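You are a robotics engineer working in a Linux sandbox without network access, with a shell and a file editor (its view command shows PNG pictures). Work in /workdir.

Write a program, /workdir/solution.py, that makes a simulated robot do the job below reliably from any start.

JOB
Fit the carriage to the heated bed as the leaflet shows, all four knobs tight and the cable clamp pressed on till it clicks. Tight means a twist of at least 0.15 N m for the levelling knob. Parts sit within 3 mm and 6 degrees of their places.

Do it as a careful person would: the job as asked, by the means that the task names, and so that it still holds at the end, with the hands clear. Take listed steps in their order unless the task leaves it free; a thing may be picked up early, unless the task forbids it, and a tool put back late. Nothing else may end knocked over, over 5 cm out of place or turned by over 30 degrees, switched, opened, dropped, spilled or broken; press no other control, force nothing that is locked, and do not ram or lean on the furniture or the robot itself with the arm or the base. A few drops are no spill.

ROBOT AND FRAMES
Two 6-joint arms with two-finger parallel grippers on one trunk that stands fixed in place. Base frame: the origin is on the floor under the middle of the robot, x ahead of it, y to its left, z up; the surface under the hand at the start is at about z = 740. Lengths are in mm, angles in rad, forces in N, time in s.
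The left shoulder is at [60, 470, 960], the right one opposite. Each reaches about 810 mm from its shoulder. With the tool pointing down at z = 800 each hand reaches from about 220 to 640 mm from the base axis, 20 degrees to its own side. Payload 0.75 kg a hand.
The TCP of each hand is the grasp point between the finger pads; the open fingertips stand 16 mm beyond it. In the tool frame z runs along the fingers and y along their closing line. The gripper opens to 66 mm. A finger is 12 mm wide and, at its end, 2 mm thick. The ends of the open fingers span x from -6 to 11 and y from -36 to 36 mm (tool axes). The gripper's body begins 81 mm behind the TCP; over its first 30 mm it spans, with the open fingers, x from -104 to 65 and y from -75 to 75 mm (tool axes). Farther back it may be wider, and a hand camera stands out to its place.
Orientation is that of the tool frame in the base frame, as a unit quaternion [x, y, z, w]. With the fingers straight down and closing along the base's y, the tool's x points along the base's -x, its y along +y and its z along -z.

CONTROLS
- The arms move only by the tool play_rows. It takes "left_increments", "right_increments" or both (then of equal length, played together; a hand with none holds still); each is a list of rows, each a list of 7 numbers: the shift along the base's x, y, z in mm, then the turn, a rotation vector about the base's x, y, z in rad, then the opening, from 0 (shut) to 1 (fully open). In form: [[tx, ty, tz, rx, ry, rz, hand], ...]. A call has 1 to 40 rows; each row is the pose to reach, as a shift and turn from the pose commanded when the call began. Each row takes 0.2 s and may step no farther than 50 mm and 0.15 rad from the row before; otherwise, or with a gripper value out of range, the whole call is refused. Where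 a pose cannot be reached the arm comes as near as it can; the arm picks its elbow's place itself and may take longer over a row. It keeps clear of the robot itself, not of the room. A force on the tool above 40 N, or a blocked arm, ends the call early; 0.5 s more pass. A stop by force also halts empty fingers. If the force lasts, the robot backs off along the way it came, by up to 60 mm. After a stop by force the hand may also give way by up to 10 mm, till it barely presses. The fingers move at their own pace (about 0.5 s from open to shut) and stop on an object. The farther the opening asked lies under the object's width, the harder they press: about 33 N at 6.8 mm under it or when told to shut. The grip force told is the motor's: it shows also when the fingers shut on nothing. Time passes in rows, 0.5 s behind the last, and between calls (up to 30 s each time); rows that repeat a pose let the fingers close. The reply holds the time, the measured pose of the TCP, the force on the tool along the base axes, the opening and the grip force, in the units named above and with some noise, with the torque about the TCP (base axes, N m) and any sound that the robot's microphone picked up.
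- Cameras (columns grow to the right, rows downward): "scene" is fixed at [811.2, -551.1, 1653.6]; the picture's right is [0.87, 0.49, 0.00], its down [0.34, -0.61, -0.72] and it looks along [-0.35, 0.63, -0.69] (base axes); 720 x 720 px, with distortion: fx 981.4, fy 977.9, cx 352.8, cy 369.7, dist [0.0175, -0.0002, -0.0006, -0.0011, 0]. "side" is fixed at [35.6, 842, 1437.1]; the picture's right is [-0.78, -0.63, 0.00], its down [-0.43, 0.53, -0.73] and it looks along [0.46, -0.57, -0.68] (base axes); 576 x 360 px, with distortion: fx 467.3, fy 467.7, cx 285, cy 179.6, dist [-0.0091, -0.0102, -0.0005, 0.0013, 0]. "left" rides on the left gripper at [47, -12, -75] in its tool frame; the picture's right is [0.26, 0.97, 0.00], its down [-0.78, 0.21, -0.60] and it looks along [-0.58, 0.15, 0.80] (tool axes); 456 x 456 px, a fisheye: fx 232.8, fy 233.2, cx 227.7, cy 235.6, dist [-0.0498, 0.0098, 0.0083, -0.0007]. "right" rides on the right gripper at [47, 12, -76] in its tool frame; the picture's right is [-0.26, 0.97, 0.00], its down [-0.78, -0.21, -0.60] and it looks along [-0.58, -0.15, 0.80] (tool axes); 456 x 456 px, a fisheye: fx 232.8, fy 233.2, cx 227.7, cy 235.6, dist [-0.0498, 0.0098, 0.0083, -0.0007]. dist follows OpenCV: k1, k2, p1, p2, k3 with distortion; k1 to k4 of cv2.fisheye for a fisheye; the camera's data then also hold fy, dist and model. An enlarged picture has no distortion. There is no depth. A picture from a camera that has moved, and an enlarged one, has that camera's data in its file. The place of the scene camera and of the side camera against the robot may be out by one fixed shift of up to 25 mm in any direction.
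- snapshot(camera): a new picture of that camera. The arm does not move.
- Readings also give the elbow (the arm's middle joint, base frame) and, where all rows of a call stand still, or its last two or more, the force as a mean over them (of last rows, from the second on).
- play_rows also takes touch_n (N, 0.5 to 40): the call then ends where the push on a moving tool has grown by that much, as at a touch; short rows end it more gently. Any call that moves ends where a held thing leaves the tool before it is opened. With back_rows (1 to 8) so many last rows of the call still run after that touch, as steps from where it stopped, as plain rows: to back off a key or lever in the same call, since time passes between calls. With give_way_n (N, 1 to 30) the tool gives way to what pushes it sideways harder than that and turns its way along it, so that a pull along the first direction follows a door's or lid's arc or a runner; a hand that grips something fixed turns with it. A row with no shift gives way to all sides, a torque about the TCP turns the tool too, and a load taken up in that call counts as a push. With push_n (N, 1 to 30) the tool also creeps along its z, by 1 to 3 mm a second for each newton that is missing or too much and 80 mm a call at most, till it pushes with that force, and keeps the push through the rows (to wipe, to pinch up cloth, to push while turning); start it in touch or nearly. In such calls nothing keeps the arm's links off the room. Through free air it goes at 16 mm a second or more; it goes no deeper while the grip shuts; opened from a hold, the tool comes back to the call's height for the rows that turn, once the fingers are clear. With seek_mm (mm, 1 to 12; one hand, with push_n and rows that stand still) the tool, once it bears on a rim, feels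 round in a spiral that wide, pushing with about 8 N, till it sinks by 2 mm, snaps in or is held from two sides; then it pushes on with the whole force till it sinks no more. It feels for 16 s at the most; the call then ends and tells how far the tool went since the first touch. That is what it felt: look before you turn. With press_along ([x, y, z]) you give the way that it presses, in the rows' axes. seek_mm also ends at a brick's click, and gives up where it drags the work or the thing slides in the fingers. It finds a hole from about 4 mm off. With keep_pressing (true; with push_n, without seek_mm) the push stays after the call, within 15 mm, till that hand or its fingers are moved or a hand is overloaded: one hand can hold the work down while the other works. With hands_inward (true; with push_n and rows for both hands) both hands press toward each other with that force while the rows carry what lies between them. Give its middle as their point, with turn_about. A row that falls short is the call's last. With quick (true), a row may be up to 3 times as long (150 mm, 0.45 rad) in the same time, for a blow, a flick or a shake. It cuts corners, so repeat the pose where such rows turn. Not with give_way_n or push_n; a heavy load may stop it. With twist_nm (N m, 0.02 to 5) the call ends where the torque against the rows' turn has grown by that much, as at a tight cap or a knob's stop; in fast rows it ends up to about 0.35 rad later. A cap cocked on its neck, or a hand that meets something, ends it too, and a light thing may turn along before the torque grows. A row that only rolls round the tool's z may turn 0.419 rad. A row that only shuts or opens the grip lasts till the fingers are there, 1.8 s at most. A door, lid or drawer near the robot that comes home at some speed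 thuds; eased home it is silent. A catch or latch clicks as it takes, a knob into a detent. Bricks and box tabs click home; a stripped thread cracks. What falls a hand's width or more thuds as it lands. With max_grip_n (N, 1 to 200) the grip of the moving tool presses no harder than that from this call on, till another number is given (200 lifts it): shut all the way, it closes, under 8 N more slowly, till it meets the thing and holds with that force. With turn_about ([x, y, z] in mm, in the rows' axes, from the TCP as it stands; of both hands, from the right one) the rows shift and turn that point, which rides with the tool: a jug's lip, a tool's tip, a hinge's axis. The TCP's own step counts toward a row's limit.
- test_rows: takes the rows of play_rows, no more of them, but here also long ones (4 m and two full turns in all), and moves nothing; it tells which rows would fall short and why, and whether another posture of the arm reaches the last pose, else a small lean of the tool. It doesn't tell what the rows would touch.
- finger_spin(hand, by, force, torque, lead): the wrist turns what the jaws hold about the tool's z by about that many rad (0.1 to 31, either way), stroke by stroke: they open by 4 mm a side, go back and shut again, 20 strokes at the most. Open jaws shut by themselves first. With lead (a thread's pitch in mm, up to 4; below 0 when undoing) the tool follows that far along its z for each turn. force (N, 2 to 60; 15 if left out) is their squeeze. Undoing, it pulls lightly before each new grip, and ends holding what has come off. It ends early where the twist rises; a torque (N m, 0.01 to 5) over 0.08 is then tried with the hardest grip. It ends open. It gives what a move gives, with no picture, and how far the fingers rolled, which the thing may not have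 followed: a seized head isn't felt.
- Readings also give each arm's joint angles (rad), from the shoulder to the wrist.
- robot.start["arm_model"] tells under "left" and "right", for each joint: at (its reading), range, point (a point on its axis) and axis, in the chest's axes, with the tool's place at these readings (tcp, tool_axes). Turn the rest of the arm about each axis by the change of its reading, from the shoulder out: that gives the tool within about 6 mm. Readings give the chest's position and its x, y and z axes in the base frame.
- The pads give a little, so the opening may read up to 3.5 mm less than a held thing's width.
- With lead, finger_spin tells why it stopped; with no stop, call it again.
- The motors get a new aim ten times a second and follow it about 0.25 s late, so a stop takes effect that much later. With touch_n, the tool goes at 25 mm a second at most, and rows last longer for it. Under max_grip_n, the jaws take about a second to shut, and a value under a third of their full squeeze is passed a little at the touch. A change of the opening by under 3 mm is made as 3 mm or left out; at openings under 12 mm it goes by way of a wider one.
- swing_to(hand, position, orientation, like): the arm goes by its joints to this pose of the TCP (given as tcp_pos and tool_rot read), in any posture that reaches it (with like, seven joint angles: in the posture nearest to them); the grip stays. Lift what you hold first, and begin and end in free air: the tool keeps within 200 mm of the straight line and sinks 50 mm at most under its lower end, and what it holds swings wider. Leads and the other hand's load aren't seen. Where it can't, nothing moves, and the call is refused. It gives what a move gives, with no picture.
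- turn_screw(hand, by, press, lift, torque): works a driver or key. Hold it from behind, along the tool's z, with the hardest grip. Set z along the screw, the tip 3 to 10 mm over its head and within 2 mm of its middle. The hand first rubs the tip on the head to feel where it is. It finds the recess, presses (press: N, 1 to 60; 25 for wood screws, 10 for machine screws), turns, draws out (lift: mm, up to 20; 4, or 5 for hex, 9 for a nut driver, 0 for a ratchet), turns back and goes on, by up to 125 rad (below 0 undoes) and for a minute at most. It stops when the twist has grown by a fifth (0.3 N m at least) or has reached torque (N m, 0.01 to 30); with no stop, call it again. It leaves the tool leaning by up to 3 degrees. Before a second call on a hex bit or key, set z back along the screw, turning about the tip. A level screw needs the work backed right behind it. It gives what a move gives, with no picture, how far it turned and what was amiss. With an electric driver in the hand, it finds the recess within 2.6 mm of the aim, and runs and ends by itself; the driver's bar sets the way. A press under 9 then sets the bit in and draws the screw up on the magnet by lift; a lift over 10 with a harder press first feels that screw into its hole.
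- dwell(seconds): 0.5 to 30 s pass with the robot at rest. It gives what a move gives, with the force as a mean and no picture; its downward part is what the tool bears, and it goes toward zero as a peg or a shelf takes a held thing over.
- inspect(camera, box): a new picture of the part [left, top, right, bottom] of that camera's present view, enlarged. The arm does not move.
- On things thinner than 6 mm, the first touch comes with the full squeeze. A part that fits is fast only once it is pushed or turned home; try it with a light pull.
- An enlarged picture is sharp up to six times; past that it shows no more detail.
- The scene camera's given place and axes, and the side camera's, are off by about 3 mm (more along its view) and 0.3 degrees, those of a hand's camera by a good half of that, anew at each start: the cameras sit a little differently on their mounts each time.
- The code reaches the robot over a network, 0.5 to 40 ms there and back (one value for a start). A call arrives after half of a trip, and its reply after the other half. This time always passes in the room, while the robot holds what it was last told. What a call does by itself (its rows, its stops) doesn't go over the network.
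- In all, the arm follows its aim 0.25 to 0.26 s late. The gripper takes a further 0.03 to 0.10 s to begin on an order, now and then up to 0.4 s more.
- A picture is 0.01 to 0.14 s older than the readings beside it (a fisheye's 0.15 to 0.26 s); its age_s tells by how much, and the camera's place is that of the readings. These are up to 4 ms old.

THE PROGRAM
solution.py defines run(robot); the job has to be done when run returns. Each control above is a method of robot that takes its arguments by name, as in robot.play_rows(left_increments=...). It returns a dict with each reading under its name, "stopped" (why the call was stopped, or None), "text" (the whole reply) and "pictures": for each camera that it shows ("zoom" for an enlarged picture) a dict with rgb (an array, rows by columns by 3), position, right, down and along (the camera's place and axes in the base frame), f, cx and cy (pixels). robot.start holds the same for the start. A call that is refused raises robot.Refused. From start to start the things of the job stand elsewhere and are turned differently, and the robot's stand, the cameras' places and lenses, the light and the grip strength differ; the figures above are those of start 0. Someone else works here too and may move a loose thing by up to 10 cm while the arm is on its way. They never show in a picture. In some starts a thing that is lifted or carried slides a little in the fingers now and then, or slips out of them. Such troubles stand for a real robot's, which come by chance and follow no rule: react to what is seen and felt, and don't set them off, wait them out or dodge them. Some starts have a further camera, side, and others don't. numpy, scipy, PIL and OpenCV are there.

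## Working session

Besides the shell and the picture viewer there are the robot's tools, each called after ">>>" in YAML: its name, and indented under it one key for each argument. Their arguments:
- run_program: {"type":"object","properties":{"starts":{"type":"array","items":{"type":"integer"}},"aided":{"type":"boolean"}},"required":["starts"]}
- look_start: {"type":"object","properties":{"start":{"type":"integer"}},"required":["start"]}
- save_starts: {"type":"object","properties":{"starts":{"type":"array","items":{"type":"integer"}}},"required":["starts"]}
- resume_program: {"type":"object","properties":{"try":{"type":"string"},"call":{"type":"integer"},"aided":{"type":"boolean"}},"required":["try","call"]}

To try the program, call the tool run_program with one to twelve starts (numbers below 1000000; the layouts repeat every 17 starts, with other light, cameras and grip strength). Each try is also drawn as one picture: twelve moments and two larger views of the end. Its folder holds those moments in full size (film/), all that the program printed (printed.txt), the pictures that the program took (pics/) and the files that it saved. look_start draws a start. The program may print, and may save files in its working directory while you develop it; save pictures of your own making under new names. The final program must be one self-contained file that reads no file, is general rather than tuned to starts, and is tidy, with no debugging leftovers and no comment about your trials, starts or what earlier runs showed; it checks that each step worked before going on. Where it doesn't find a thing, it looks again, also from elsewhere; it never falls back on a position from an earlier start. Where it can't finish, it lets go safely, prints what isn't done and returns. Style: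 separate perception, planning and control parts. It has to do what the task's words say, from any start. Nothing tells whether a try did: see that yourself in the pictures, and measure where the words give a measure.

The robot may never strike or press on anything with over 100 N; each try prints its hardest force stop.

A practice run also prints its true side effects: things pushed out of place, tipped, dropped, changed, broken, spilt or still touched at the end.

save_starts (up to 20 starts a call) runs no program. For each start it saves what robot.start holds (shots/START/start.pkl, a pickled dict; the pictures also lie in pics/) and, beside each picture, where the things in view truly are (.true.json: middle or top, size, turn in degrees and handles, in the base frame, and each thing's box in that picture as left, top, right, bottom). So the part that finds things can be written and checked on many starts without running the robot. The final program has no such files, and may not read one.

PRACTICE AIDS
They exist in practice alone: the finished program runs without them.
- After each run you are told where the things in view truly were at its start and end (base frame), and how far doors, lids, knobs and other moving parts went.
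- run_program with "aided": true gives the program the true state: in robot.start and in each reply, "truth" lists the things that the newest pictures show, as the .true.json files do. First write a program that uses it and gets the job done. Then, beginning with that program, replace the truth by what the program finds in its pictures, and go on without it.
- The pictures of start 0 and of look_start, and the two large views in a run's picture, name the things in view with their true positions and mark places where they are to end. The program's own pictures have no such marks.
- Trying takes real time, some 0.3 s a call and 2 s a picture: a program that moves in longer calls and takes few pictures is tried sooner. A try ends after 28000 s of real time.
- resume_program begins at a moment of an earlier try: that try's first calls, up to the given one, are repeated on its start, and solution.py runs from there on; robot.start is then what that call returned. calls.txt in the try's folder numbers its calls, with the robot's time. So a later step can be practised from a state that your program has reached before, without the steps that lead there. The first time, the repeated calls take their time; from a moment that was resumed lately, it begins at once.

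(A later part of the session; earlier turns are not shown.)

```bash
cd /workdir && cat src/60_arm.py
```

```text
# =============================================================================
# Control: one arm
# =============================================================================

# A joint rests off its command by its sag, give or take its friction (rad); the shoulder's hold for a reach of 500 mm.
SAG = np.array([0, -25, -7, 0, 0, 0]) * 1e-3
FRICTION = np.array([3, 20, 7, 2, 4, 3]) * 1e-3
SHOULDER_STIFFNESS = 206e3
STEERING = [1, 3, 4, 5]
PACE = 1.2


class Trouble(Exception):
    """A step did not work; it may be tried again."""


class Arm:
    """An arm that is steered by where its tool truly is. Its `load` is placed in the tool frame."""

    def __init__(self, robot, side):
        self.robot, self.side = robot, side
        start = robot.start
        chest = pose(start["chest position"], np.array(start["chest axes"], float).T)
        self.chain = Chain(start["arm_model"][side], chest)
        self.heard = []
        self._read(start)
        self.aim = self.chain.forward(self.joints)
        self.calibration = Calibration(self.chain, inverse(self.aim) @ camera_pose(start["pictures"][side]))
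        self.calibrated = False
        self.opening = FULL_OPENING
        self.load = self.grasp = None

    # Readings

    def _read(self, reply):
        """Take in a reply; the tool's finer reading refines the rounded joint angles."""
        self.reply = reply
        self.width = reply[self.side + "_grip_width"]
        if reply.get("heard"):
            self.heard.append(str(reply["heard"]))
        joints = np.array(reply[self.side + "_joint angles"])[JOINTS]
        told = pose(reply[self.side + "_tcp_pos"], Rotation.from_quat(reply[self.side + "_tool_rot"]).as_matrix())
        tool, slopes = self.chain.slopes(joints)
        sigmas = np.array([0.05] * 3 + [6e-4] * 3 + [3e-4] * 6)
        self.joints = joints + np.linalg.lstsq(np.vstack([slopes, np.eye(6)]) / sigmas[:, None],
                                               np.r_[difference(told, tool), np.zeros(6)] / sigmas, rcond=None)[0]

    @property
    def tool(self):
        return self.calibration.tool(self.joints)

    @property
    def held(self):
        return Part(self.load.kind, self.tool @ self.load.pose)

    @property
    def lag(self):
        return self.chain.solve(self.aim, self.joints) - self.joints

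    def usual_lag(self, joints, way=0):
        """The lag with which the joints come to rest after moving each its `way`."""
        return (SAG + way * FRICTION) * [1, self.chain.reach(joints) / 500, 1, 1, 1, 1]

    @property
    def bearing_down(self):
        """How hard (N) the tool bears on something, by the shoulder's lag; the force readings are much noisier."""
        return (self.lag - self.usual_lag(self.joints, 1))[1] * SHOULDER_STIFFNESS / self.chain.reach(self.joints)

    def posture(self, target):
        return self.calibration.posture(target)

    def _joints_for(self, target):
        """Like `posture`, but also at the edge of the arm's range, next to where it stands."""
        joints = self.posture(target)
        return self.calibration.solve(target, self.joints) if joints is None else joints

    def straight_way(self, first, last, shares):
        """Poses on the line between two poses, turning as the joints do."""
        start, end = self._joints_for(first), self._joints_for(last)
        return [pose(first[:3, 3] + share * (last[:3, 3] - first[:3, 3]),
                     self.calibration.tool(start + share * (end - start))[:3, :3]) for share in shares]

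    # Pictures

    def _view(self, picture, fingers):
        told = camera_pose(picture) @ inverse(self.calibration.given_mount)
        self.joints = self.chain.solve(told, self.joints)
        blockers = carried(inverse(self.calibration.mount), finger_bodies(self.width)) if fingers else []
        return View(picture, self.calibration.camera(self.joints), blockers)

    def look(self):
        return self._view(self.robot.snapshot(camera=self.side)["pictures"][self.side], True)

    def look_closely(self, view, points, fingers=True):
        """An enlargement of the part of `view` that holds `points`."""
        pixels = np.clip(view.project(points), 0, view.size)
        half = np.clip(0.6 * np.ptp(pixels, axis=0).max(), 38, 150)
        middle = np.clip((pixels.min(0) + pixels.max(0)) / 2, half, view.size - half)
        area = [int(value) for value in np.r_[middle - half, middle + half]]
        return self._view(self.robot.inspect(camera=self.side, box=area)["pictures"]["zoom"], fingers)

    # Motion

    def play(self, aims, **options):
        """Command poses, in the motors' own terms. Tells whether all were played."""
        for first in range(0, len(aims), 40):
            rows = [[*map(float, difference(aim, self.aim)), float(self.opening / FULL_OPENING)]
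                    for aim in aims[first:first + 40]]
            self._read(self.robot.play_rows(**{self.side + "_increments": rows}, **options))
            self.aim = aims[first:first + 40][-1]
            if self.reply["stopped"] or "out of reach" in self.reply["text"]:
                self.relax()
                return False
        return True

    def swing(self, joints):
        """Command the joints themselves; rows are followed less exactly, and only add to the last command."""
        aim = self.chain.forward(joints)
        self._read(self.robot.swing_to(hand=self.side, position=aim[:3, 3].tolist(),
                                       orientation=Rotation.from_matrix(aim[:3, :3]).as_quat().tolist(),
                                       like=np.insert(joints, 2, 0.0).tolist()))
        self.aim = aim

    def relax(self):
        """Command the pose that the arm stands in."""
        try:
            self.swing(self.joints + self.usual_lag(self.joints))
        except self.robot.Refused:
            self.aim = self.chain.forward(self.joints)

    def move(self, target, speed=150.0):
        """Go straight to `target` through free air, starting and stopping gently."""
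        joints, lag = self.joints, self.lag
        change = self._joints_for(target) - joints
        way = np.clip(change / 0.01, -1, 1)
        end_lag = lag + np.abs(way) * (self.usual_lag(joints + change, np.sign(way)) - lag)
        distance, turn = length(target[:3, 3] - self.tool[:3, 3]), np.abs(change) @ [1, 0.4, 0.4, 1, 0.4, 1]
        count = int(1.6 * max(distance / (0.2 * speed), turn / 0.13)) + 2
        shares = (1 - np.cos(np.linspace(0, np.pi, count + 1)[1:])) / 2
        aims = []
        for share, waypoint in zip(shares, self.straight_way(self.tool, target, shares)):
            joints = self.calibration.solve(waypoint, joints)
            aims.append(self.chain.forward(joints + lag + np.sqrt(share) * (end_lag - lag)))
        if not self.play(aims + aims[-1:] * 2):
            raise Trouble("the arm was stopped on its way")

    def nudge(self, step):
        """Shift and turn the command by a small step."""
        step = np.r_[step, np.zeros(6 - len(step))]
        rows = int(max(length(step[:3]) / 2.5, length(step[3:]) / 0.05)) + 1
        aims = [moved(self.aim, step * (row + 1) / rows) for row in range(rows)]
        if not self.play(aims + aims[-1:]):
            raise Trouble("the arm met something")

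    def settle(self, target, across, upright=1.0, turn=0.015):
        """Sink to `target` down a narrowing funnel, in steps small enough for the joints' friction."""
        for attempt in range(30):
            error = difference(target, self.tool)
            off, height, twist, slack = length(error[:2]), -error[2], length(error[3:]), max(1, attempt / 12)
            if off < across * slack and twist < turn * slack and -upright * slack - 1 < height < upright * slack:
                return
            step = 0.5 * error
            step[:2] *= off > 0.6 * across
            step[3:] *= twist > 0.6 * turn
            step[2] *= height < -upright - 1 or (height > upright and off < across * slack + 0.25 * height)
            self.nudge(np.clip(step, -8, 8))
        raise Trouble("the hand does not get to its place")

    def load_slopes(self, joints):
        """The load's shift along x, y and z, and its yaw, by each joint."""
        tool, slopes = self.chain.slopes(joints + self.calibration.offsets)
        return np.vstack([slopes[:3] + np.cross(slopes[3:].T, tool[:3, :3] @ self.load.place).T, slopes[5]])

    def above(self, place, height):
        """The tool's pose from which the shoulder alone sinks the load by `height` to `place`."""
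        tool = place @ inverse(self.load.pose)
        fall = self.load_slopes(self._joints_for(tool))[:3, 1]
        return shifted(tool, height * fall / fall[2])

    def thread(self, entry, depth):
        """Bring the load through `entry` till it is `depth` mm past it or bears on something.

        A joint that starts to move does so with a jump. So the shoulder alone
        lowers the load, and the wrist, whose jumps count least, steers it.
        """
        lever = self.load.kind.radius if len(self.load.kind.turns) < 3 else 0.0
        for attempt in range(90):
            error = difference(entry, self.held.pose)[[0, 1, 2, 5]]
            height = -error[2]
            if height <= -depth or self.bearing_down > 4:
                return
            slopes = self.load_slopes(self.joints)[:, STEERING]
            steps = np.linalg.solve(slopes, error * [1, 1, height > 0, lever > 0])
            misses = np.abs(steps[1:]) * np.r_[length(slopes[:2, 1:3].T), 0.7 * lever]
            slack = max(1.0, attempt / 25)
            lag = self.lag
            if height < 0 or length(misses) < 0.5 * slack + 0.2 * max(0.0, height - 3):
                lag[1] -= PACE / slopes[2, 0]
            lag[3:] += np.clip(0.6 * steps[1:], -0.006, 0.006) * (misses > 0.28 * slack)
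            self.swing(self.joints + np.r_[lag[:3], np.clip(lag[3:], -0.018, 0.018)])
        raise Trouble("the hand does not get to its place")

    def lower(self, to, pace=PACE):
        """Sink the load steadily till it is at `to` or bears on something."""
        for _ in range(40):
            error, force = difference(to, self.held.pose), self.bearing_down
            if error[2] >= 0 or force > 6:
                return
            self.nudge(np.r_[np.clip(0.25 * error[:2], -0.4, 0.4) * (force < 2), -pace])

    def press(self, force):
        if self.play([self.aim] * 8, push_n=force, press_along=[0, 0, -1]):
            self.relax()

    def roll(self, to, pace=0.4, **options):
        """Turn only the last joint. Tells whether it got there."""
        by = self.joints[5] + self.lag[5] - to
        count = int(abs(by) / pace) + 1
        aims = [self.aim @ pose(axes=about_z(by * (row + 1) / count)) for row in range(count)]
        return self.play(aims + aims[-1:], **options)

    def set_opening(self, opening, **options):
        self.opening = float(np.clip(opening, 0, FULL_OPENING))
        self.play([self.aim] * 3, **options)
```

```bash
cd /workdir && cat src/70_job.py
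```

```text
# =============================================================================
# Control: the job
# =============================================================================

PARKS = {"left": hand([330, 540, 1000]), "right": hand([260, -400, 1020])}
BED_LOOKOUTS = [hand([430, 290, 970]), hand([340, 190, 970]), hand([400, 400, 970], 0.5), hand([330, 300, 990], -0.8)]
# The first three cover the table; the others show what the fingers or another part hid.
LOOKOUTS = [hand([370, 490, 950]), hand([440, 150, 930], -0.4, 0.3), hand([330, 60, 950], -0.2),
            hand([340, 20, 920], -1.2, 0.3), hand([450, 120, 900], 0.9), hand([480, 300, 930], -1.4, 0.2),
            hand([330, 280, 950], 0.2), hand([480, 500, 930], 0.9, 0.2)]
TRIES = 6
HOVER = 10.0
TURNING_OPENING, TURNING_TIPS = 50.0, 6.5
TIGHT = 0.2


class Job:
    def __init__(self, robot):
        self.left, self.right = Arm(robot, "left"), Arm(robot, "right")
        self.bench = Bench()
        self.fastened = []

    def run(self):
        for arm in (self.right, self.left):
            arm.relax()
        self.right.move(PARKS["right"])
        self.find_bed()
        self.calibrate(self.left)
        self.survey()
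        for step in STEPS:
            self.insist(self.carry_out, step)

    def insist(self, action, step):
        """Do a step; after a mishap, empty the hands, look the table over and try again."""
        for attempt in range(TRIES):
            try:
                if attempt:
                    self.withdraw()
                    self.find_bed()
                    self.survey()
                return action(step, attempt > 0)
            except Trouble as trouble:
                print(f"{step.kind.name}: {trouble}")
        raise Trouble(f"the {step.kind.name} could not be fitted")

    def withdraw(self):
        for arm in (self.right, self.left):
            if arm.load is not None and self.holds(arm):
                self.put_down(arm)
            elif arm.opening == 0:
                self.release(arm)
        self.travel(self.right, PARKS["right"])

    def undone(self):
        return ([f"{step.kind.name} not fitted" for step in STEPS if step not in self.bench.fitted]
                + [f"{step.kind.name} not fastened" for step in self.bench.fitted
                   if step.kind in (CLAMP, KNOB) and step not in self.fastened])

    # Looking

    def find_bed(self):
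        arm = self.left
        for lookout in BED_LOOKOUTS:
            self.travel(arm, lookout)
            view = arm.look()
            if arm.calibrated and self.refit_bed(view):
                return
            fit = find_bed(view, 0.01 if arm.calibrated else 0.08)
            if fit:
                self.bench.bed = fit.pose
                return
        raise Trouble("the bed is not to be seen")

    def refit_bed(self, view, held=()):
        """Follow the bed, which slides easily. Tells whether it was seen."""
        bench = self.bench
        view = view.past(bench.on_bed() + list(held))
        for doubt in (3, 10):
            fit = fit_bed([view], levelled(bench.bed), doubt, 0.01)
            fit = fit_bed([view], fit.pose, 1.5, 0.01)
            if good(fit, 0.6, 100):
                bench.bed = fit.pose
                return True
        return False

    def calibrate(self, arm):
        """Learn the arm's errors from sights of the bed. The left arm's frame is the one that counts."""
        bed, sights, misfits = self.bench.bed, [], []
        for target in plan_sights(arm, arm.look(), bed, 10):
            self.travel(arm, target)
            view = arm.look()
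            fit = fit_bed([view], fit_bed([view], bed, 10, 0.05).pose, 3, 0.05)
            if not good(fit, 0.75, 150):
                fit = find_bed(view, 0.08)
            if good(fit, 0.6, 120) and length(fit.pose[:3, 3] - view.pose[:3, 3]) > 260:
                fit = fit_bed([arm.look_closely(view, apply(fit.pose, STUDS))], fit.pose, 2, 0.05)
            if good(fit, 0.6, 120):
                sights.append(Sight(arm.joints, inverse(view.pose) @ fit.pose, fit.spread))
                bed, misfits = arm.calibration.adjust(sights, bed)
        sights = [sight for sight, misfit in zip(sights, misfits) if misfit < 7]
        if len(sights) < 5:
            raise Trouble(f"the {arm.side} arm sees too little of the bed")
        bed, _ = arm.calibration.adjust(sights, bed)
        arm.calibrated = True
        if arm is self.left:
            self.bench.bed = bed
        else:
            arm.calibration.base = levelled(self.bench.bed) @ inverse(levelled(bed))

    def survey(self):
        """Look the table over till the leaflet and all the parts still needed are known."""
        arm, bench, views = self.left, self.bench, []
        needed = [step.kind for step in STEPS if step not in bench.fitted]
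        for lookout in LOOKOUTS:
            self.travel(arm, lookout)
            views.append(arm.look())
            bench.leaflet = find_leaflet(views) or bench.leaflet
            self.notice(arm, views[-1])
            if len(views) >= 3 and bench.leaflet and all(len(bench.spares(k)) >= needed.count(k) for k in needed):
                return

    def notice(self, arm, view):
        """Bring the loose parts up to date with a view."""
        bench, colours = self.bench, colour_masks(view.rgb)
        view = view.past(bench.on_bed() + bench.leaflet)
        bench.loose = [part for part in bench.loose if part.kind is CARRIAGE or not shows_gone(view, colours, part)]
        for rough in sighted_parts(view, colours):
            doubt = 5 + length(rough.place - view.pose[:3, 3]) / 40
            if all(length(part.place - rough.place) > doubt + (part.kind is not rough.kind) * part.kind.radius / 2
                   for part in bench.loose if part.kind is not CARRIAGE):
                fit = fit_standing(arm.look_closely(view, rough.points), rough.kind, rough.pose, 8)
                if good(fit):
                    self.record(Part(rough.kind, fit.pose))
        if not bench.spares(CARRIAGE) and all(step.kind is not CARRIAGE for step in bench.fitted):
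            fit = find_carriage(view, colours)
            if fit:
                self.record(Part(CARRIAGE, fit.pose))

    def record(self, seen):
        for part in self.bench.spares(seen.kind):
            if length(part.place - seen.place) < seen.kind.radius + 7:
                part.pose = seen.pose
                return
        self.bench.loose.append(seen)

    def measure(self, arm, view, part, doubt):
        """Fit a standing part in an enlargement. Tells whether it is there."""
        fit = fit_standing(arm.look_closely(view, part.points), part.kind, part.pose, doubt)
        if good(fit):
            part.pose = fit.pose
        return good(fit)

    def measure_load(self, arm, view):
        """See how the load lies in the fingers now."""
        kind = arm.load.kind
        if not self.holds(arm):
            raise Trouble("it is no longer in the fingers")
        views = [arm.look_closely(view, arm.held.points, fingers=kind is CARRIAGE)]
        fit = fit_held(views, kind, arm.held.pose)
        if not good(fit, 0.5):
            raise Trouble("it lies askew in the fingers")
        arm.load.pose = inverse(arm.tool) @ fit.pose

    def see_seated(self, step):
        """The part of a step, if it shows on its pins or studs from above or from two more sides."""
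        arm, bench = self.left, self.bench
        for turn in (None, 0.0, 1.2, -1.2):
            if turn is not None:
                tool = gripping(bench.seated(step), turn)
                if not reaches(arm, tool, spare=0):
                    continue
                arm.opening = FULL_OPENING
                self.travel(arm, shifted(cruising(tool), 10 * UP))
            view = arm.look()
            part = bench.seated(step)
            self.refit_bed(view, part.bodies)
            part = bench.seated(step)
            if step.kind is not CARRIAGE and shows_gone(view, colour_masks(view.rgb), part):
                break
            part.pose = shifted(part.pose, 3 * UP * (step.kind is KNOB))
            if self.measure(arm, view, part, 5):
                off = apply(inverse(bench.bed), part.place) - step.seat
                if length(off[:2]) < 2.5 and -4 < off[2] < (9 if step.kind is KNOB else 3.5):
                    return part
        return None

    # Handling

    def travel(self, arm, target):
        for waypoint in plan_route(arm, target, arm.load, self.bench):
            arm.move(waypoint)

    @staticmethod
    def holds(arm):
        return arm.grasp.width - 6 < arm.width < arm.grasp.width + 4

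    @staticmethod
    def close_on(arm, grasp, squeeze=200):
        """Come down round a thing from above and grip it."""
        over = shifted(grasp.tool, 22 * UP)
        if arm.tool[2, 3] > over[2, 3]:
            arm.move(over, 70)
        arm.settle(grasp.tool, across=0.9)
        arm.grasp = grasp
        arm.set_opening(0, max_grip_n=squeeze)
        if not Job.holds(arm):
            raise Trouble("the fingers did not take it")

    def release(self, arm):
        arm.relax()
        arm.set_opening(arm.grasp.opening)
        arm.load = None
        self.travel(arm, cruising(arm.tool))

    def pick(self, arm, part, plan):
        """Take a part, measured afresh from above it; `plan` gives the grasp. Tells whether it was still to be had."""
        grasp = plan()
        for _ in range(4):
            arm.opening = grasp.opening
            self.travel(arm, cruising(grasp.tool))
            view = arm.look()
            self.notice(arm, view)
            if part not in self.bench.loose or not self.measure(arm, view, part, 8):
                self.bench.loose = [other for other in self.bench.loose if other is not part]
                return False
            looked_from, grasp = grasp.tool, plan()
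            if grasp is None:
                return False
            change = difference(grasp.tool, looked_from)
            if length(change[:3]) < 12 and length(change[3:]) < 0.3:
                break
        arm.opening = grasp.opening
        self.travel(arm, cruising(grasp.tool))
        self.close_on(arm, grasp, part.kind.squeeze)
        if part.kind is SPACER:
            part.pose = pose(part.place, about_z(hand_yaw(arm.tool)))
        self.bench.loose.remove(part)
        arm.load = Part(part.kind, inverse(arm.tool) @ part.pose)
        arm.load.pose[1, 3] = 0
        self.travel(arm, cruising(arm.tool, arm.load))
        self.measure_load(arm, arm.look())
        return True

    def put_down(self, arm):
        spot = plan_spot(arm, self.left, arm.load, arm.grasp.opening, self.bench)
        if spot is None:
            raise Trouble("there is no room to put it down")
        self.travel(arm, shifted(spot @ inverse(arm.load.pose), HOVER * UP))
        arm.lower(shifted(spot, -0.5 * UP))
        self.bench.loose.append(Part(arm.load.kind, levelled(arm.held.pose)))
        self.release(arm)

    def bring_near(self, part):
        """Move a part to where the left hand takes it from straight above, with the arm that reaches it better."""
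        def best_grasp(arm):
            return next(iter(plan_grasps(arm, part, self.bench, 0.7)), None)

        grasps = {arm: best_grasp(arm) for arm in (self.left, self.right)}
        tilts = {arm: grasp.tilt + 0.15 * (arm is self.right) for arm, grasp in grasps.items() if grasp}
        if not tilts:
            raise Trouble("neither hand gets at it")
        arm = min(tilts, key=tilts.get)
        if arm is self.right:
            self.travel(self.left, PARKS["left"])
            if not arm.calibrated:
                self.calibrate(arm)
            if best_grasp(arm) is None:
                raise Trouble("the right hand does not get at it")
        if self.pick(arm, part, lambda: best_grasp(arm)):
            self.put_down(arm)
        self.travel(self.right, PARKS["right"])

    def fetch(self, step):
        """Take the nearest suitable part in the left hand."""
        arm, bench = self.left, self.bench
        for _ in range(8):
            if not bench.spares(step.kind):
                self.survey()
            spares = sorted(bench.spares(step.kind), key=lambda part: length(part.place - arm.chain.shoulder))
            if not spares:
                raise Trouble("none is to be seen")
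            part = next((part for part in spares if plan_fetch(arm, part, step, bench)), None)
            if part is None:
                self.bring_near(spares[0])
            elif self.pick(arm, part, lambda: plan_fetch(arm, part, step, bench)):
                return
        raise Trouble("there is no way to grip it")

    # The steps

    def carry_out(self, step, again):
        if step not in self.bench.fitted:
            self.fit(step, again)
        if step.kind in (CLAMP, KNOB):
            (self.click if step.kind is CLAMP else self.tighten)(step, again)
            self.fastened.append(step)

    def fit(self, step, again):
        if not (again and self.see_seated(step)):
            self.fetch(step)
            self.land(step)
            self.release(self.left)
            if not self.see_seated(step):
                raise Trouble("it did not stay on")
        self.bench.fitted.append(step)

    def land(self, step):
        """Lower the load over its pins or studs; go up and aim again if it does not enter."""
        arm, bench, rise = self.left, self.bench, step.tip - step.seat[2]
        misjudged = np.zeros(3)

        def entry():
            return shifted(bench.bed @ shifted(seat, rise * UP), misjudged)

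        def look():
            view = arm.look()
            self.measure_load(arm, view)
            if not self.refit_bed(view, arm.held.bodies):
                raise Trouble("the bed is not where it was seen")

        for _ in range(8):
            seat = plan_seat(arm, arm.load, arm.grasp.opening, step, bench)
            if seat is None:
                raise Trouble("it cannot be fitted as it is held")
            self.travel(arm, cruising(arm.above(entry(), HOVER), arm.load))
            look()
            arm.settle(arm.above(entry(), HOVER), across=2.0, upright=2.0, turn=0.02)
            look()
            error = difference(arm.above(entry(), HOVER), arm.tool)
            if length(error[:2]) > 4 or length(error[3:]) > 0.04 or error[2] > HOVER - 4:
                continue
            arm.thread(entry(), 4.0)
            look()
            error = difference(entry(), arm.held.pose)
            if error[2] > 2.5 and length(error[:2]) < 2.5:
                if step.kind is not KNOB:
                    arm.lower(bench.bed @ shifted(seat, 1.5 * UP), 2.4 if rise > 10 else PACE)
                return
            # The height at which it met the tip tells how far its distance from the camera was misjudged.
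            sight = arm.held.place - arm.calibration.camera(arm.joints)[:3, 3]
            misjudged = sight / sight[2] * np.clip(misjudged[2] - error[2], -2, 3)
        raise Trouble("it does not go on")

    def reach_seated(self, step, opening, tips, again):
        """Hover upright over a part that is on the bed. Returns the part."""
        arm = self.left
        if again:
            self.travel(arm, cruising(gripping(self.bench.seated(step), 0.0)))
        part = self.see_seated(step)
        if part is None:
            self.bench.fitted.remove(step)
            raise Trouble("it is no longer on")
        arm.opening = opening
        return part

    def click(self, step, again):
        """Press the clamp home, harder each time, till it is heard to snap in."""
        arm = self.left
        if any("snap" in sound for sound in arm.heard):
            return
        clamp = self.reach_seated(step, CLAMP_SIZE[0] + 15, 6, again)
        grasp = Grasp(gripping(clamp, yaw_of(self.bench.bed) + np.pi / 2, tips=6), arm.opening, CLAMP_SIZE[0], 0.0)
        self.travel(arm, cruising(grasp.tool))
        self.close_on(arm, grasp)
        for force in (16, 23, 30):
            arm.press(force)
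            if any("snap" in sound for sound in arm.heard):
                return self.release(arm)
        raise Trouble("it did not click")

    def tighten(self, step, again):
        """Turn a knob down stroke by stroke, centring on it afresh each time, till it resists."""
        arm, bench = self.left, self.bench
        knob = self.reach_seated(step, TURNING_OPENING, TURNING_TIPS, again)
        stroke = plan_stroke(arm, knob, arm.opening, TURNING_TIPS, bench.bodies(but=step))
        if stroke is None:
            raise Trouble("there is no room to turn it")
        self.travel(arm, cruising(gripping(knob, hand_yaw(arm.tool))))
        for _ in range(int(75 / (stroke[1] - stroke[0]))):
            arm.roll(stroke[1])
            tool = gripping(knob, hand_yaw(arm.tool), tips=TURNING_TIPS)
            self.close_on(arm, Grasp(tool, TURNING_OPENING, 2 * KNOB_RADIUS, 0.0))
            left = knob.place[2] - bench.seated(step).place[2]
            resisted = not arm.roll(stroke[0], 0.4 if left > 2.2 else 0.1, twist_nm=TIGHT)
            arm.set_opening(TURNING_OPENING)
            if not self.measure(arm, arm.look(), knob, 4):
                raise Trouble("it is not where it was turned")
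            if resisted and knob.place[2] - bench.seated(step).place[2] < 2:
                return self.travel(arm, cruising(arm.tool))
        raise Trouble("it does not get tight")


def run(robot):
    job = Job(robot)
    for action in (job.run, job.withdraw, lambda: job.travel(job.left, PARKS["left"])):
        try:
            action()
        except (Trouble, robot.Refused) as trouble:
            print(f"Stopped: {trouble}")
    print("Not done: " + ", ".join(job.undone()) if job.undone() else "The carriage is fitted.")
```

```bash
cd /workdir && cat dev/common.py dev/hooks.py dev/t37.py; ls dev runs
```

```text
import sys,pickle,glob
sys.path.insert(0,'/workdir/dev')
src=''.join(open(f).read() for f in sorted(glob.glob('/workdir/src/*.py')))
exec(compile(src,'sol','exec'),globals())
from plot import plot,grid
np.set_printoptions(precision=2,suppress=True,linewidth=220)
def unpack(r): r=dict(r); r['pictures']={c:dict(p,rgb=cv2.imdecode(np.frombuffer(p['rgb'],np.uint8),1)) for c,p in r.get('pictures',{}).items()}; return r
def loadrun(name):
    log,shots=pickle.load(open(f'/workdir/runs/{name}/log.pkl','rb')); start=pickle.load(open(f'/workdir/runs/{name}/start.pkl','rb'))
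    return log,shots,unpack(start)
class Fake:
    def __init__(s,start): s.start=start
def series(name,side='left'):
    """call, name, kwargs, commanded joints, measured joints, reply"""
    log,shots,start=loadrun(name); arm=Arm(Fake(start),side); out=[]; aim=arm.aim
    for n,f,k,r in log[1:]:
        if f=='swing_to' and k['hand']==side: aim=pose(k['position'],Rotation.from_quat(k['orientation']).as_matrix())
        elif f=='play_rows' and side+'_increments' in k: aim=moved(aim,np.array(k[side+'_increments'][-1][:6]))
        else: continue
        arm._read(r); out.append((n,f,k,arm.chain.solve(aim,arm.joints),arm.joints.copy(),r))
    return arm,out
def pic(log,n):
    for m,f,k,r in log:
        if m==n: return list(unpack(r)['pictures'].values())[0]
def overlay(log,shot,scale=1):
    """edge model of a logged fit drawn on its picture"""
    call,P,B=shot['views'][0]; p=pic(log,call); v=View(p,P,B); im=cv2.resize(p['rgb'][...,::-1].copy(),None,fx=scale,fy=scale,interpolation=cv2.INTER_CUBIC)
    if shot['fit'] is not None:
        F=shot['fit'][0]; model=bed_edges if shot['tag']=='bed' else {k.name:k for k in (CLAMP,SPACER,KNOB,CARRIAGE)}[shot['kind']].edges
        E=model((inverse(F)@P)[:3,3]); X=apply(F,E[:,POINT]); X=X[v.sees(X)]
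        for u in v.project(X): cv2.circle(im,tuple(((u+.5)*scale).astype(int).tolist()),1,(0,255,0),-1)
    cv2.putText(im,'%d %s %s'%(call,shot['tag'],'%.2f/%d'%shot['fit'][1:3] if shot['fit'] else ''),(4,16),0,.5,(255,255,255),2); cv2.putText(im,'%d %s %s'%(call,shot['tag'],'%.2f/%d'%shot['fit'][1:3] if shot['fit'] else ''),(4,16),0,.5,(0,0,0),1)
    return im
def show(run,calls,cols=3,size=456):
    log,shots,_=loadrun(run); ims=[]
    for c in calls:
        s=[s for s in shots if s.get('views') and s['views'][0][0]==c and s['tag']!='notice']
        im=overlay(log,s[-1]) if s else pic(log,c)['rgb'][...,::-1].copy()
        ims.append(cv2.resize(im,(size,size),interpolation=cv2.INTER_AREA))
    grid(ims,cols,'/workdir/v/a.png')


# ---------------- development hooks ----------------
import pickle, time, traceback, sys, os, functools
np.set_printoptions(precision=2,suppress=True,linewidth=220)
RESUME=None; STOP_AFTER=None; D6=np.array([1,1,1,57.3,57.3,57.3])
KINDS={k.name:k for k in (CLAMP,SPACER,KNOB,CARRIAGE)}
Kind.__reduce__=lambda s:(_kind,(s.name,))
def _kind(n): return KINDS[n]
class Rec:
    def __init__(s,robot):
        s.robot=robot; s.Refused=robot.Refused; s.log=[]; s.n=-1; s.start=robot.start; s.truth=None; s.clock=0; s.shots=[]
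        if RESUME: s.n=RESUME[1]-1; s.start=_unpack(pickle.load(open('/workdir/runs/%s/start.pkl'%RESUME[0],'rb')))
        pickle.dump(_pack(s.start),open('start.pkl','wb')); s.keep('start',{},robot.start)
    def keep(s,n,k,r):
        s.n+=1; s.log.append((s.n,n,k,_pack(r))); s.clock=r.get('clock',s.clock)
        if r.get('truth'): s.truth=r['truth']
        if r.get('stopped') or r.get('heard'): say('  !',n,{a:b for a,b in k.items() if 'incr' not in a},r.get('stopped'),r.get('heard'))
    def __getattr__(s,n):
        def f(**k):
            try: r=getattr(s.robot,n)(**k)
            except s.Refused as e: say('  REFUSED',n,e); raise
            s.keep(n,k,r); return r
        return f
def _pack(r): r=dict(r); r['pictures']={c:dict(p,rgb=cv2.imencode('.png',p['rgb'])[1].tobytes()) for c,p in r.get('pictures',{}).items()}; return r
def _unpack(r): r=dict(r); r['pictures']={c:dict(p,rgb=cv2.imdecode(np.frombuffer(p['rgb'],np.uint8),1)) for c,p in r.get('pictures',{}).items()}; return r
REC=None; TRACE_=[]; DEPTH=[0]
def say(*a):
    line=' '.join(str(x) for x in a); TRACE_.append('[%d %.0f]%s%s'%(REC.n if REC else 0,REC.clock if REC else 0,' '*DEPTH[0],' '.join(line.split())))
def wrap(owner,name,before=None,after=None):
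    old=getattr(owner,name) if isinstance(owner,type) else owner[name]
    static=isinstance(owner,type) and isinstance(owner.__dict__[name],staticmethod)
    def new(*a,**k):
        if before: before(*a,**k)
        n=REC.n; DEPTH[0]+=1
        try: r=old(*a,**k)
        except Trouble as t:
            if not hasattr(t,'told'): t.told=1; say('TROUBLE in',name,t)
            raise
        finally: DEPTH[0]-=1
        if after: after(r,REC.n-n,*a,**k)
        return r
    if isinstance(owner,type): setattr(owner,name,staticmethod(new) if static else new)
    else: owner[name]=new
_view0=Arm._view
def _view(s,p,f):
    v=_view0(s,p,f); v.call=REC.n; return v
Arm._view=_view
def shot(tag,views,fit,**k): REC.shots.append(dict(k,tag=tag,views=[(v.call,v.pose,v.blockers) for v in views],fit=tuple(fit) if fit else None,n=REC.n))
def fs(f): return '%.2f/%d'%(f.share,f.count)
def truth(name,near):
    c=[t for t in REC.truth or [] if name in t['name']]
    t=min(c,key=lambda t:length(np.array(t['centre'])-near),default=None)
    return t and 'T(%d,%d,%d y%d t%d)'%(*t['centre'],t['yaw'],t['tilt']) or ''
G=globals()
def _standing(r,n,view,kind,guess,doubt): shot('standing',[view],r,kind=kind.name,guess=guess); say('standing',kind.name,fs(r),r.pose[:3,3],difference(r.pose,guess)[:3],truth(kind.name,r.pose[:3,3]))
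def _held(r,n,views,kind,guess): shot('held',views,r,kind=kind.name,guess=guess); say('held',fs(r),difference(r.pose,guess)*D6)
wrap(G,'fit_standing',after=_standing); wrap(G,'fit_held',after=_held)
LAST={}
wrap(G,'fit_bed',after=lambda r,n,views,*a:LAST.update(bed=(views,r)))
def _bed(r,n,job,view,held=()): shot('bed',*LAST['bed']); say('bed',r,fs(LAST['bed'][1]),difference(LAST['bed'][1].pose,LAST['was'])*D6)
wrap(Job,'refit_bed',lambda job,*a:LAST.update(was=job.bench.bed),_bed)
wrap(Calibration,'adjust',after=lambda r,n,c,s,*a:say('sight',fs(LAST['bed'][1]),'dist %d'%length(s[-1].placed[:3,3]),'%.1f'%r[1][-1],*(['misfit',r[1].round(1),'err',(c.errors*([1e3]*6+[1]*3+[1e3]*3)).round(1)] if len(s)<=LAST.get('ns',0) else []),LAST.update(ns=len(s) if len(s)>LAST.get('ns',0) else 0) or ''))
wrap(Job,'notice',after=lambda r,n,job,arm,view:shot('notice',[view],None,bed=job.bench.bed,leaflet=job.bench.leaflet))
wrap(Job,'survey',lambda j:say('survey'),lambda r,n,j:say('known',' '.join('%s(%d,%d)'%(p.kind.name[-5:],*p.place[:2]) for p in j.bench.loose),'leaflet',bool(j.bench.leaflet) and min(np.arange(500,900),key=lambda x:abs(gap(np.array([[x,200,741.]]),j.bench.leaflet)+.1-.5))))
wrap(Arm,'settle',after=lambda r,n,a,t,*b,**k:say('settle',n,difference(a.tool,t)[:3]))
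def _way(name):
    old=getattr(Arm,name)
    def f(s,x):
        old(s,x)
        if 'entry' in LAST: LAST['way'].append(np.r_[difference(LAST['entry'],s.held.pose)*D6,s.bearing_down])
    setattr(Arm,name,f)
_way('nudge'); _way('swing')
def _lower(name,r,n,a,entry,*b,**k):
    W=np.array(LAST['way']).reshape(-1,7); del LAST['entry']; REC.shots.append(dict(tag='way',way=W,n=REC.n,name=name))
    i=np.nonzero(W[:,2]>0)[0][:1]; X=W[i[0]-1]+(W[i[0]]-W[i[0]-1])*W[i[0]-1,2]/(W[i[0]-1,2]-W[i[0],2]) if len(i) and i[0] and name=='thread' else None
    say(name,n,'end',W[-1] if len(W) else '',*(['at entry',X[[0,1,5,6]]] if X is not None else []))
for _n in ('lower','thread'): wrap(Arm,_n,lambda a,e,*b,**k:LAST.update(entry=e,way=[]),functools.partial(_lower,_n))
wrap(Arm,'roll',after=lambda r,n,a,to,*b,**k:k and say('roll',r,b,'%.2f'%a.joints[5],'w',a.width,'T',a.reply[a.side+'_ft_torque'][2],'lag %.1f'%(a.lag[5]*1e3)))
wrap(Arm,'press',after=lambda r,n,a,f:say('press',f,difference(a.tool,a.grasp.tool)*D6))
wrap(Job,'close_on',after=lambda r,n,a,g,*b:say('gripped',a.side,a.width,'tilt %.2f open %d yaw %.2f'%(g.tilt,g.opening,hand_yaw(g.tool))))
for _n in ('pick','put_down','bring_near','land','calibrate','withdraw','release','see_seated'):
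    wrap(Job,_n,functools.partial(lambda n,j,*a:say(n,*[x.side if isinstance(x,Arm) else x.place if isinstance(x,Part) else '' for x in a]),_n))
STATES={}
class Enough(Exception): pass
def _insist(job,action,step):
    STATES[REC.n]=pickle.dumps(dict(bench=dict(job.bench.__dict__,fitted=[STEPS.index(s) for s in job.bench.fitted],loose=[(p.kind.name,p.pose) for p in job.bench.loose]),fastened=[STEPS.index(s) for s in job.fastened],
        arms=[dict(errors=a.calibration.errors,base=a.calibration.base,aim=a.aim,opening=a.opening,calibrated=a.calibrated,heard=a.heard) for a in (job.left,job.right)]))
    say('=====',action.__name__,STEPS.index(step),step.kind.name,truth('heated bed',0))
    if STOP_AFTER is not None and STEPS.index(step)>STOP_AFTER: raise Enough
wrap(Job,'insist',_insist)
def restore(job):
    S=pickle.loads(pickle.load(open('/workdir/runs/%s/states.pkl'%RESUME[0],'rb'))[RESUME[1]]); b=job.bench; b.__dict__.update(S['bench'])
    b.fitted=[STEPS[i] for i in b.fitted]; b.loose=[Part(KINDS[k],P) for k,P in b.loose]; job.fastened=[STEPS[i] for i in S['fastened']]
    r=REC.robot.start if 'left_tcp_pos' in REC.robot.start else REC.dwell(seconds=.5)
    for a,s in zip((job.left,job.right),S['arms']): a.calibration.errors=s.pop('errors'); a.calibration.base=s.pop('base',np.eye(4)); a._read(r); a.__dict__.update(s)
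_run=run; _jobrun=Job.run
def resumed(job):
    restore(job); todo=[s for s in STEPS if s not in job.bench.fitted or (s.kind in (CLAMP,KNOB) and s not in job.fastened)]
    for step in todo: job.insist(job.carry_out,step)
def run(robot):
    global REC
    t0=time.time(); REC=Rec(robot)
    if RESUME and Job.run is _jobrun: Job.run=resumed
    try: _run(REC)
    except Enough: pass
    except Exception: traceback.print_exc(file=sys.stdout); say(traceback.format_exc())
    finally:
        pickle.dump((REC.log,REC.shots),open('log.pkl','wb')); pickle.dump(STATES,open('states.pkl','wb')); open('trace.txt','w').write('\n'.join(TRACE_)+'\n')
        print('calls',REC.n,'real %.0f s'%(time.time()-t0))
exec(open('/workdir/dev/common.py').read())
for run in sys.argv[1:]:
    log,shots,start=loadrun(run)
    for i,s in enumerate(shots):
        if s['tag']=='way' and s['name']=='thread' and len(s['way']):
            h=shots[i+1]; b=shots[i+2] if i+2<len(shots) else h
            if h['tag']!='held' or b['tag']!='bed' or h['kind']=='cable clamp': continue
            H=h['fit'][0]; F=b['fit'][0]; cam=apply(inverse(F),h['views'][0][1][:3,3]); x=apply(inverse(F),H[:3,3])
            k=np.argmin(length(np.array(STUDS)[:,:2]-x[:2])); c=STUDS[k]*(h['kind']!='carriage')
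            u=np.r_[(x-cam)[:2],0]; u/=length(u); v=np.cross(UP,u); d=x-c-36*UP
            if d[2]<1.6: print(run[-2:],s['n'],h['kind'][:3],k,'away %.2f side %.2f z %.2f'%(d@u,d@v,d[2]),'F %.1f'%s['way'][-1,6],'lean',(np.array([u,v])@(F[:3,:3].T@H[:3,2])*57).round(1),'%.2f'%h['fit'][1])
dev:
base.py
bedfit.pkl
common.py
d1.pkl
d10.pkl
d11.pkl
d4.pkl
d7.pkl
d9.pkl
e1.py
e10.py
e11.py
e12.py
e13.py
e14.py
e15.py
e16.py
e17.py
e2.py
e3.py
e4.py
e5.py
e6.py
e7.py
e8.py
e9.py
fit.py
fit2.py
hooks.py
hooks_rec.py
hooks_vis.py
load.py
m_011_start16.pkl
m_011_start3.pkl
opt.py
plot.py
rect.py
src_v1
t1.py
t10.py
t11.py
t12.py
t13.py
t14.py
t15.py
t16.py
t17.py
t18.py
t19.py
t2.py
t20.py
t21.py
t22.py
t23.py
t24.py
t25.py
t26.py
t27.py
t28.py
t29.py
t3.py
t30.py
t31.py
t32.py
t33.py
t34.py
t35.py
t36.py
t37.py
t4.py
t5.py
t6.py
t7.py
t8.py
t9.py
x_common.py

runs:
002_start8
003_start4
004_start4
005_start14
005_start4
006_start11
006_start4
006_start9
007_start1
007_start10
007_start7
008_start7
009_start16
009_start4
010_start16
011_start16
011_start3
012_start16
013_start16
014_start16
015_start33
015_start50
016_start33
017_start20
017_start21
017_start33
017_start50
018_start50
019_start50
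020_start50
021_start33
022_start18
022_start29
023_start29
024_start18
024_start29
025_start29
026_start18
026_start29
```

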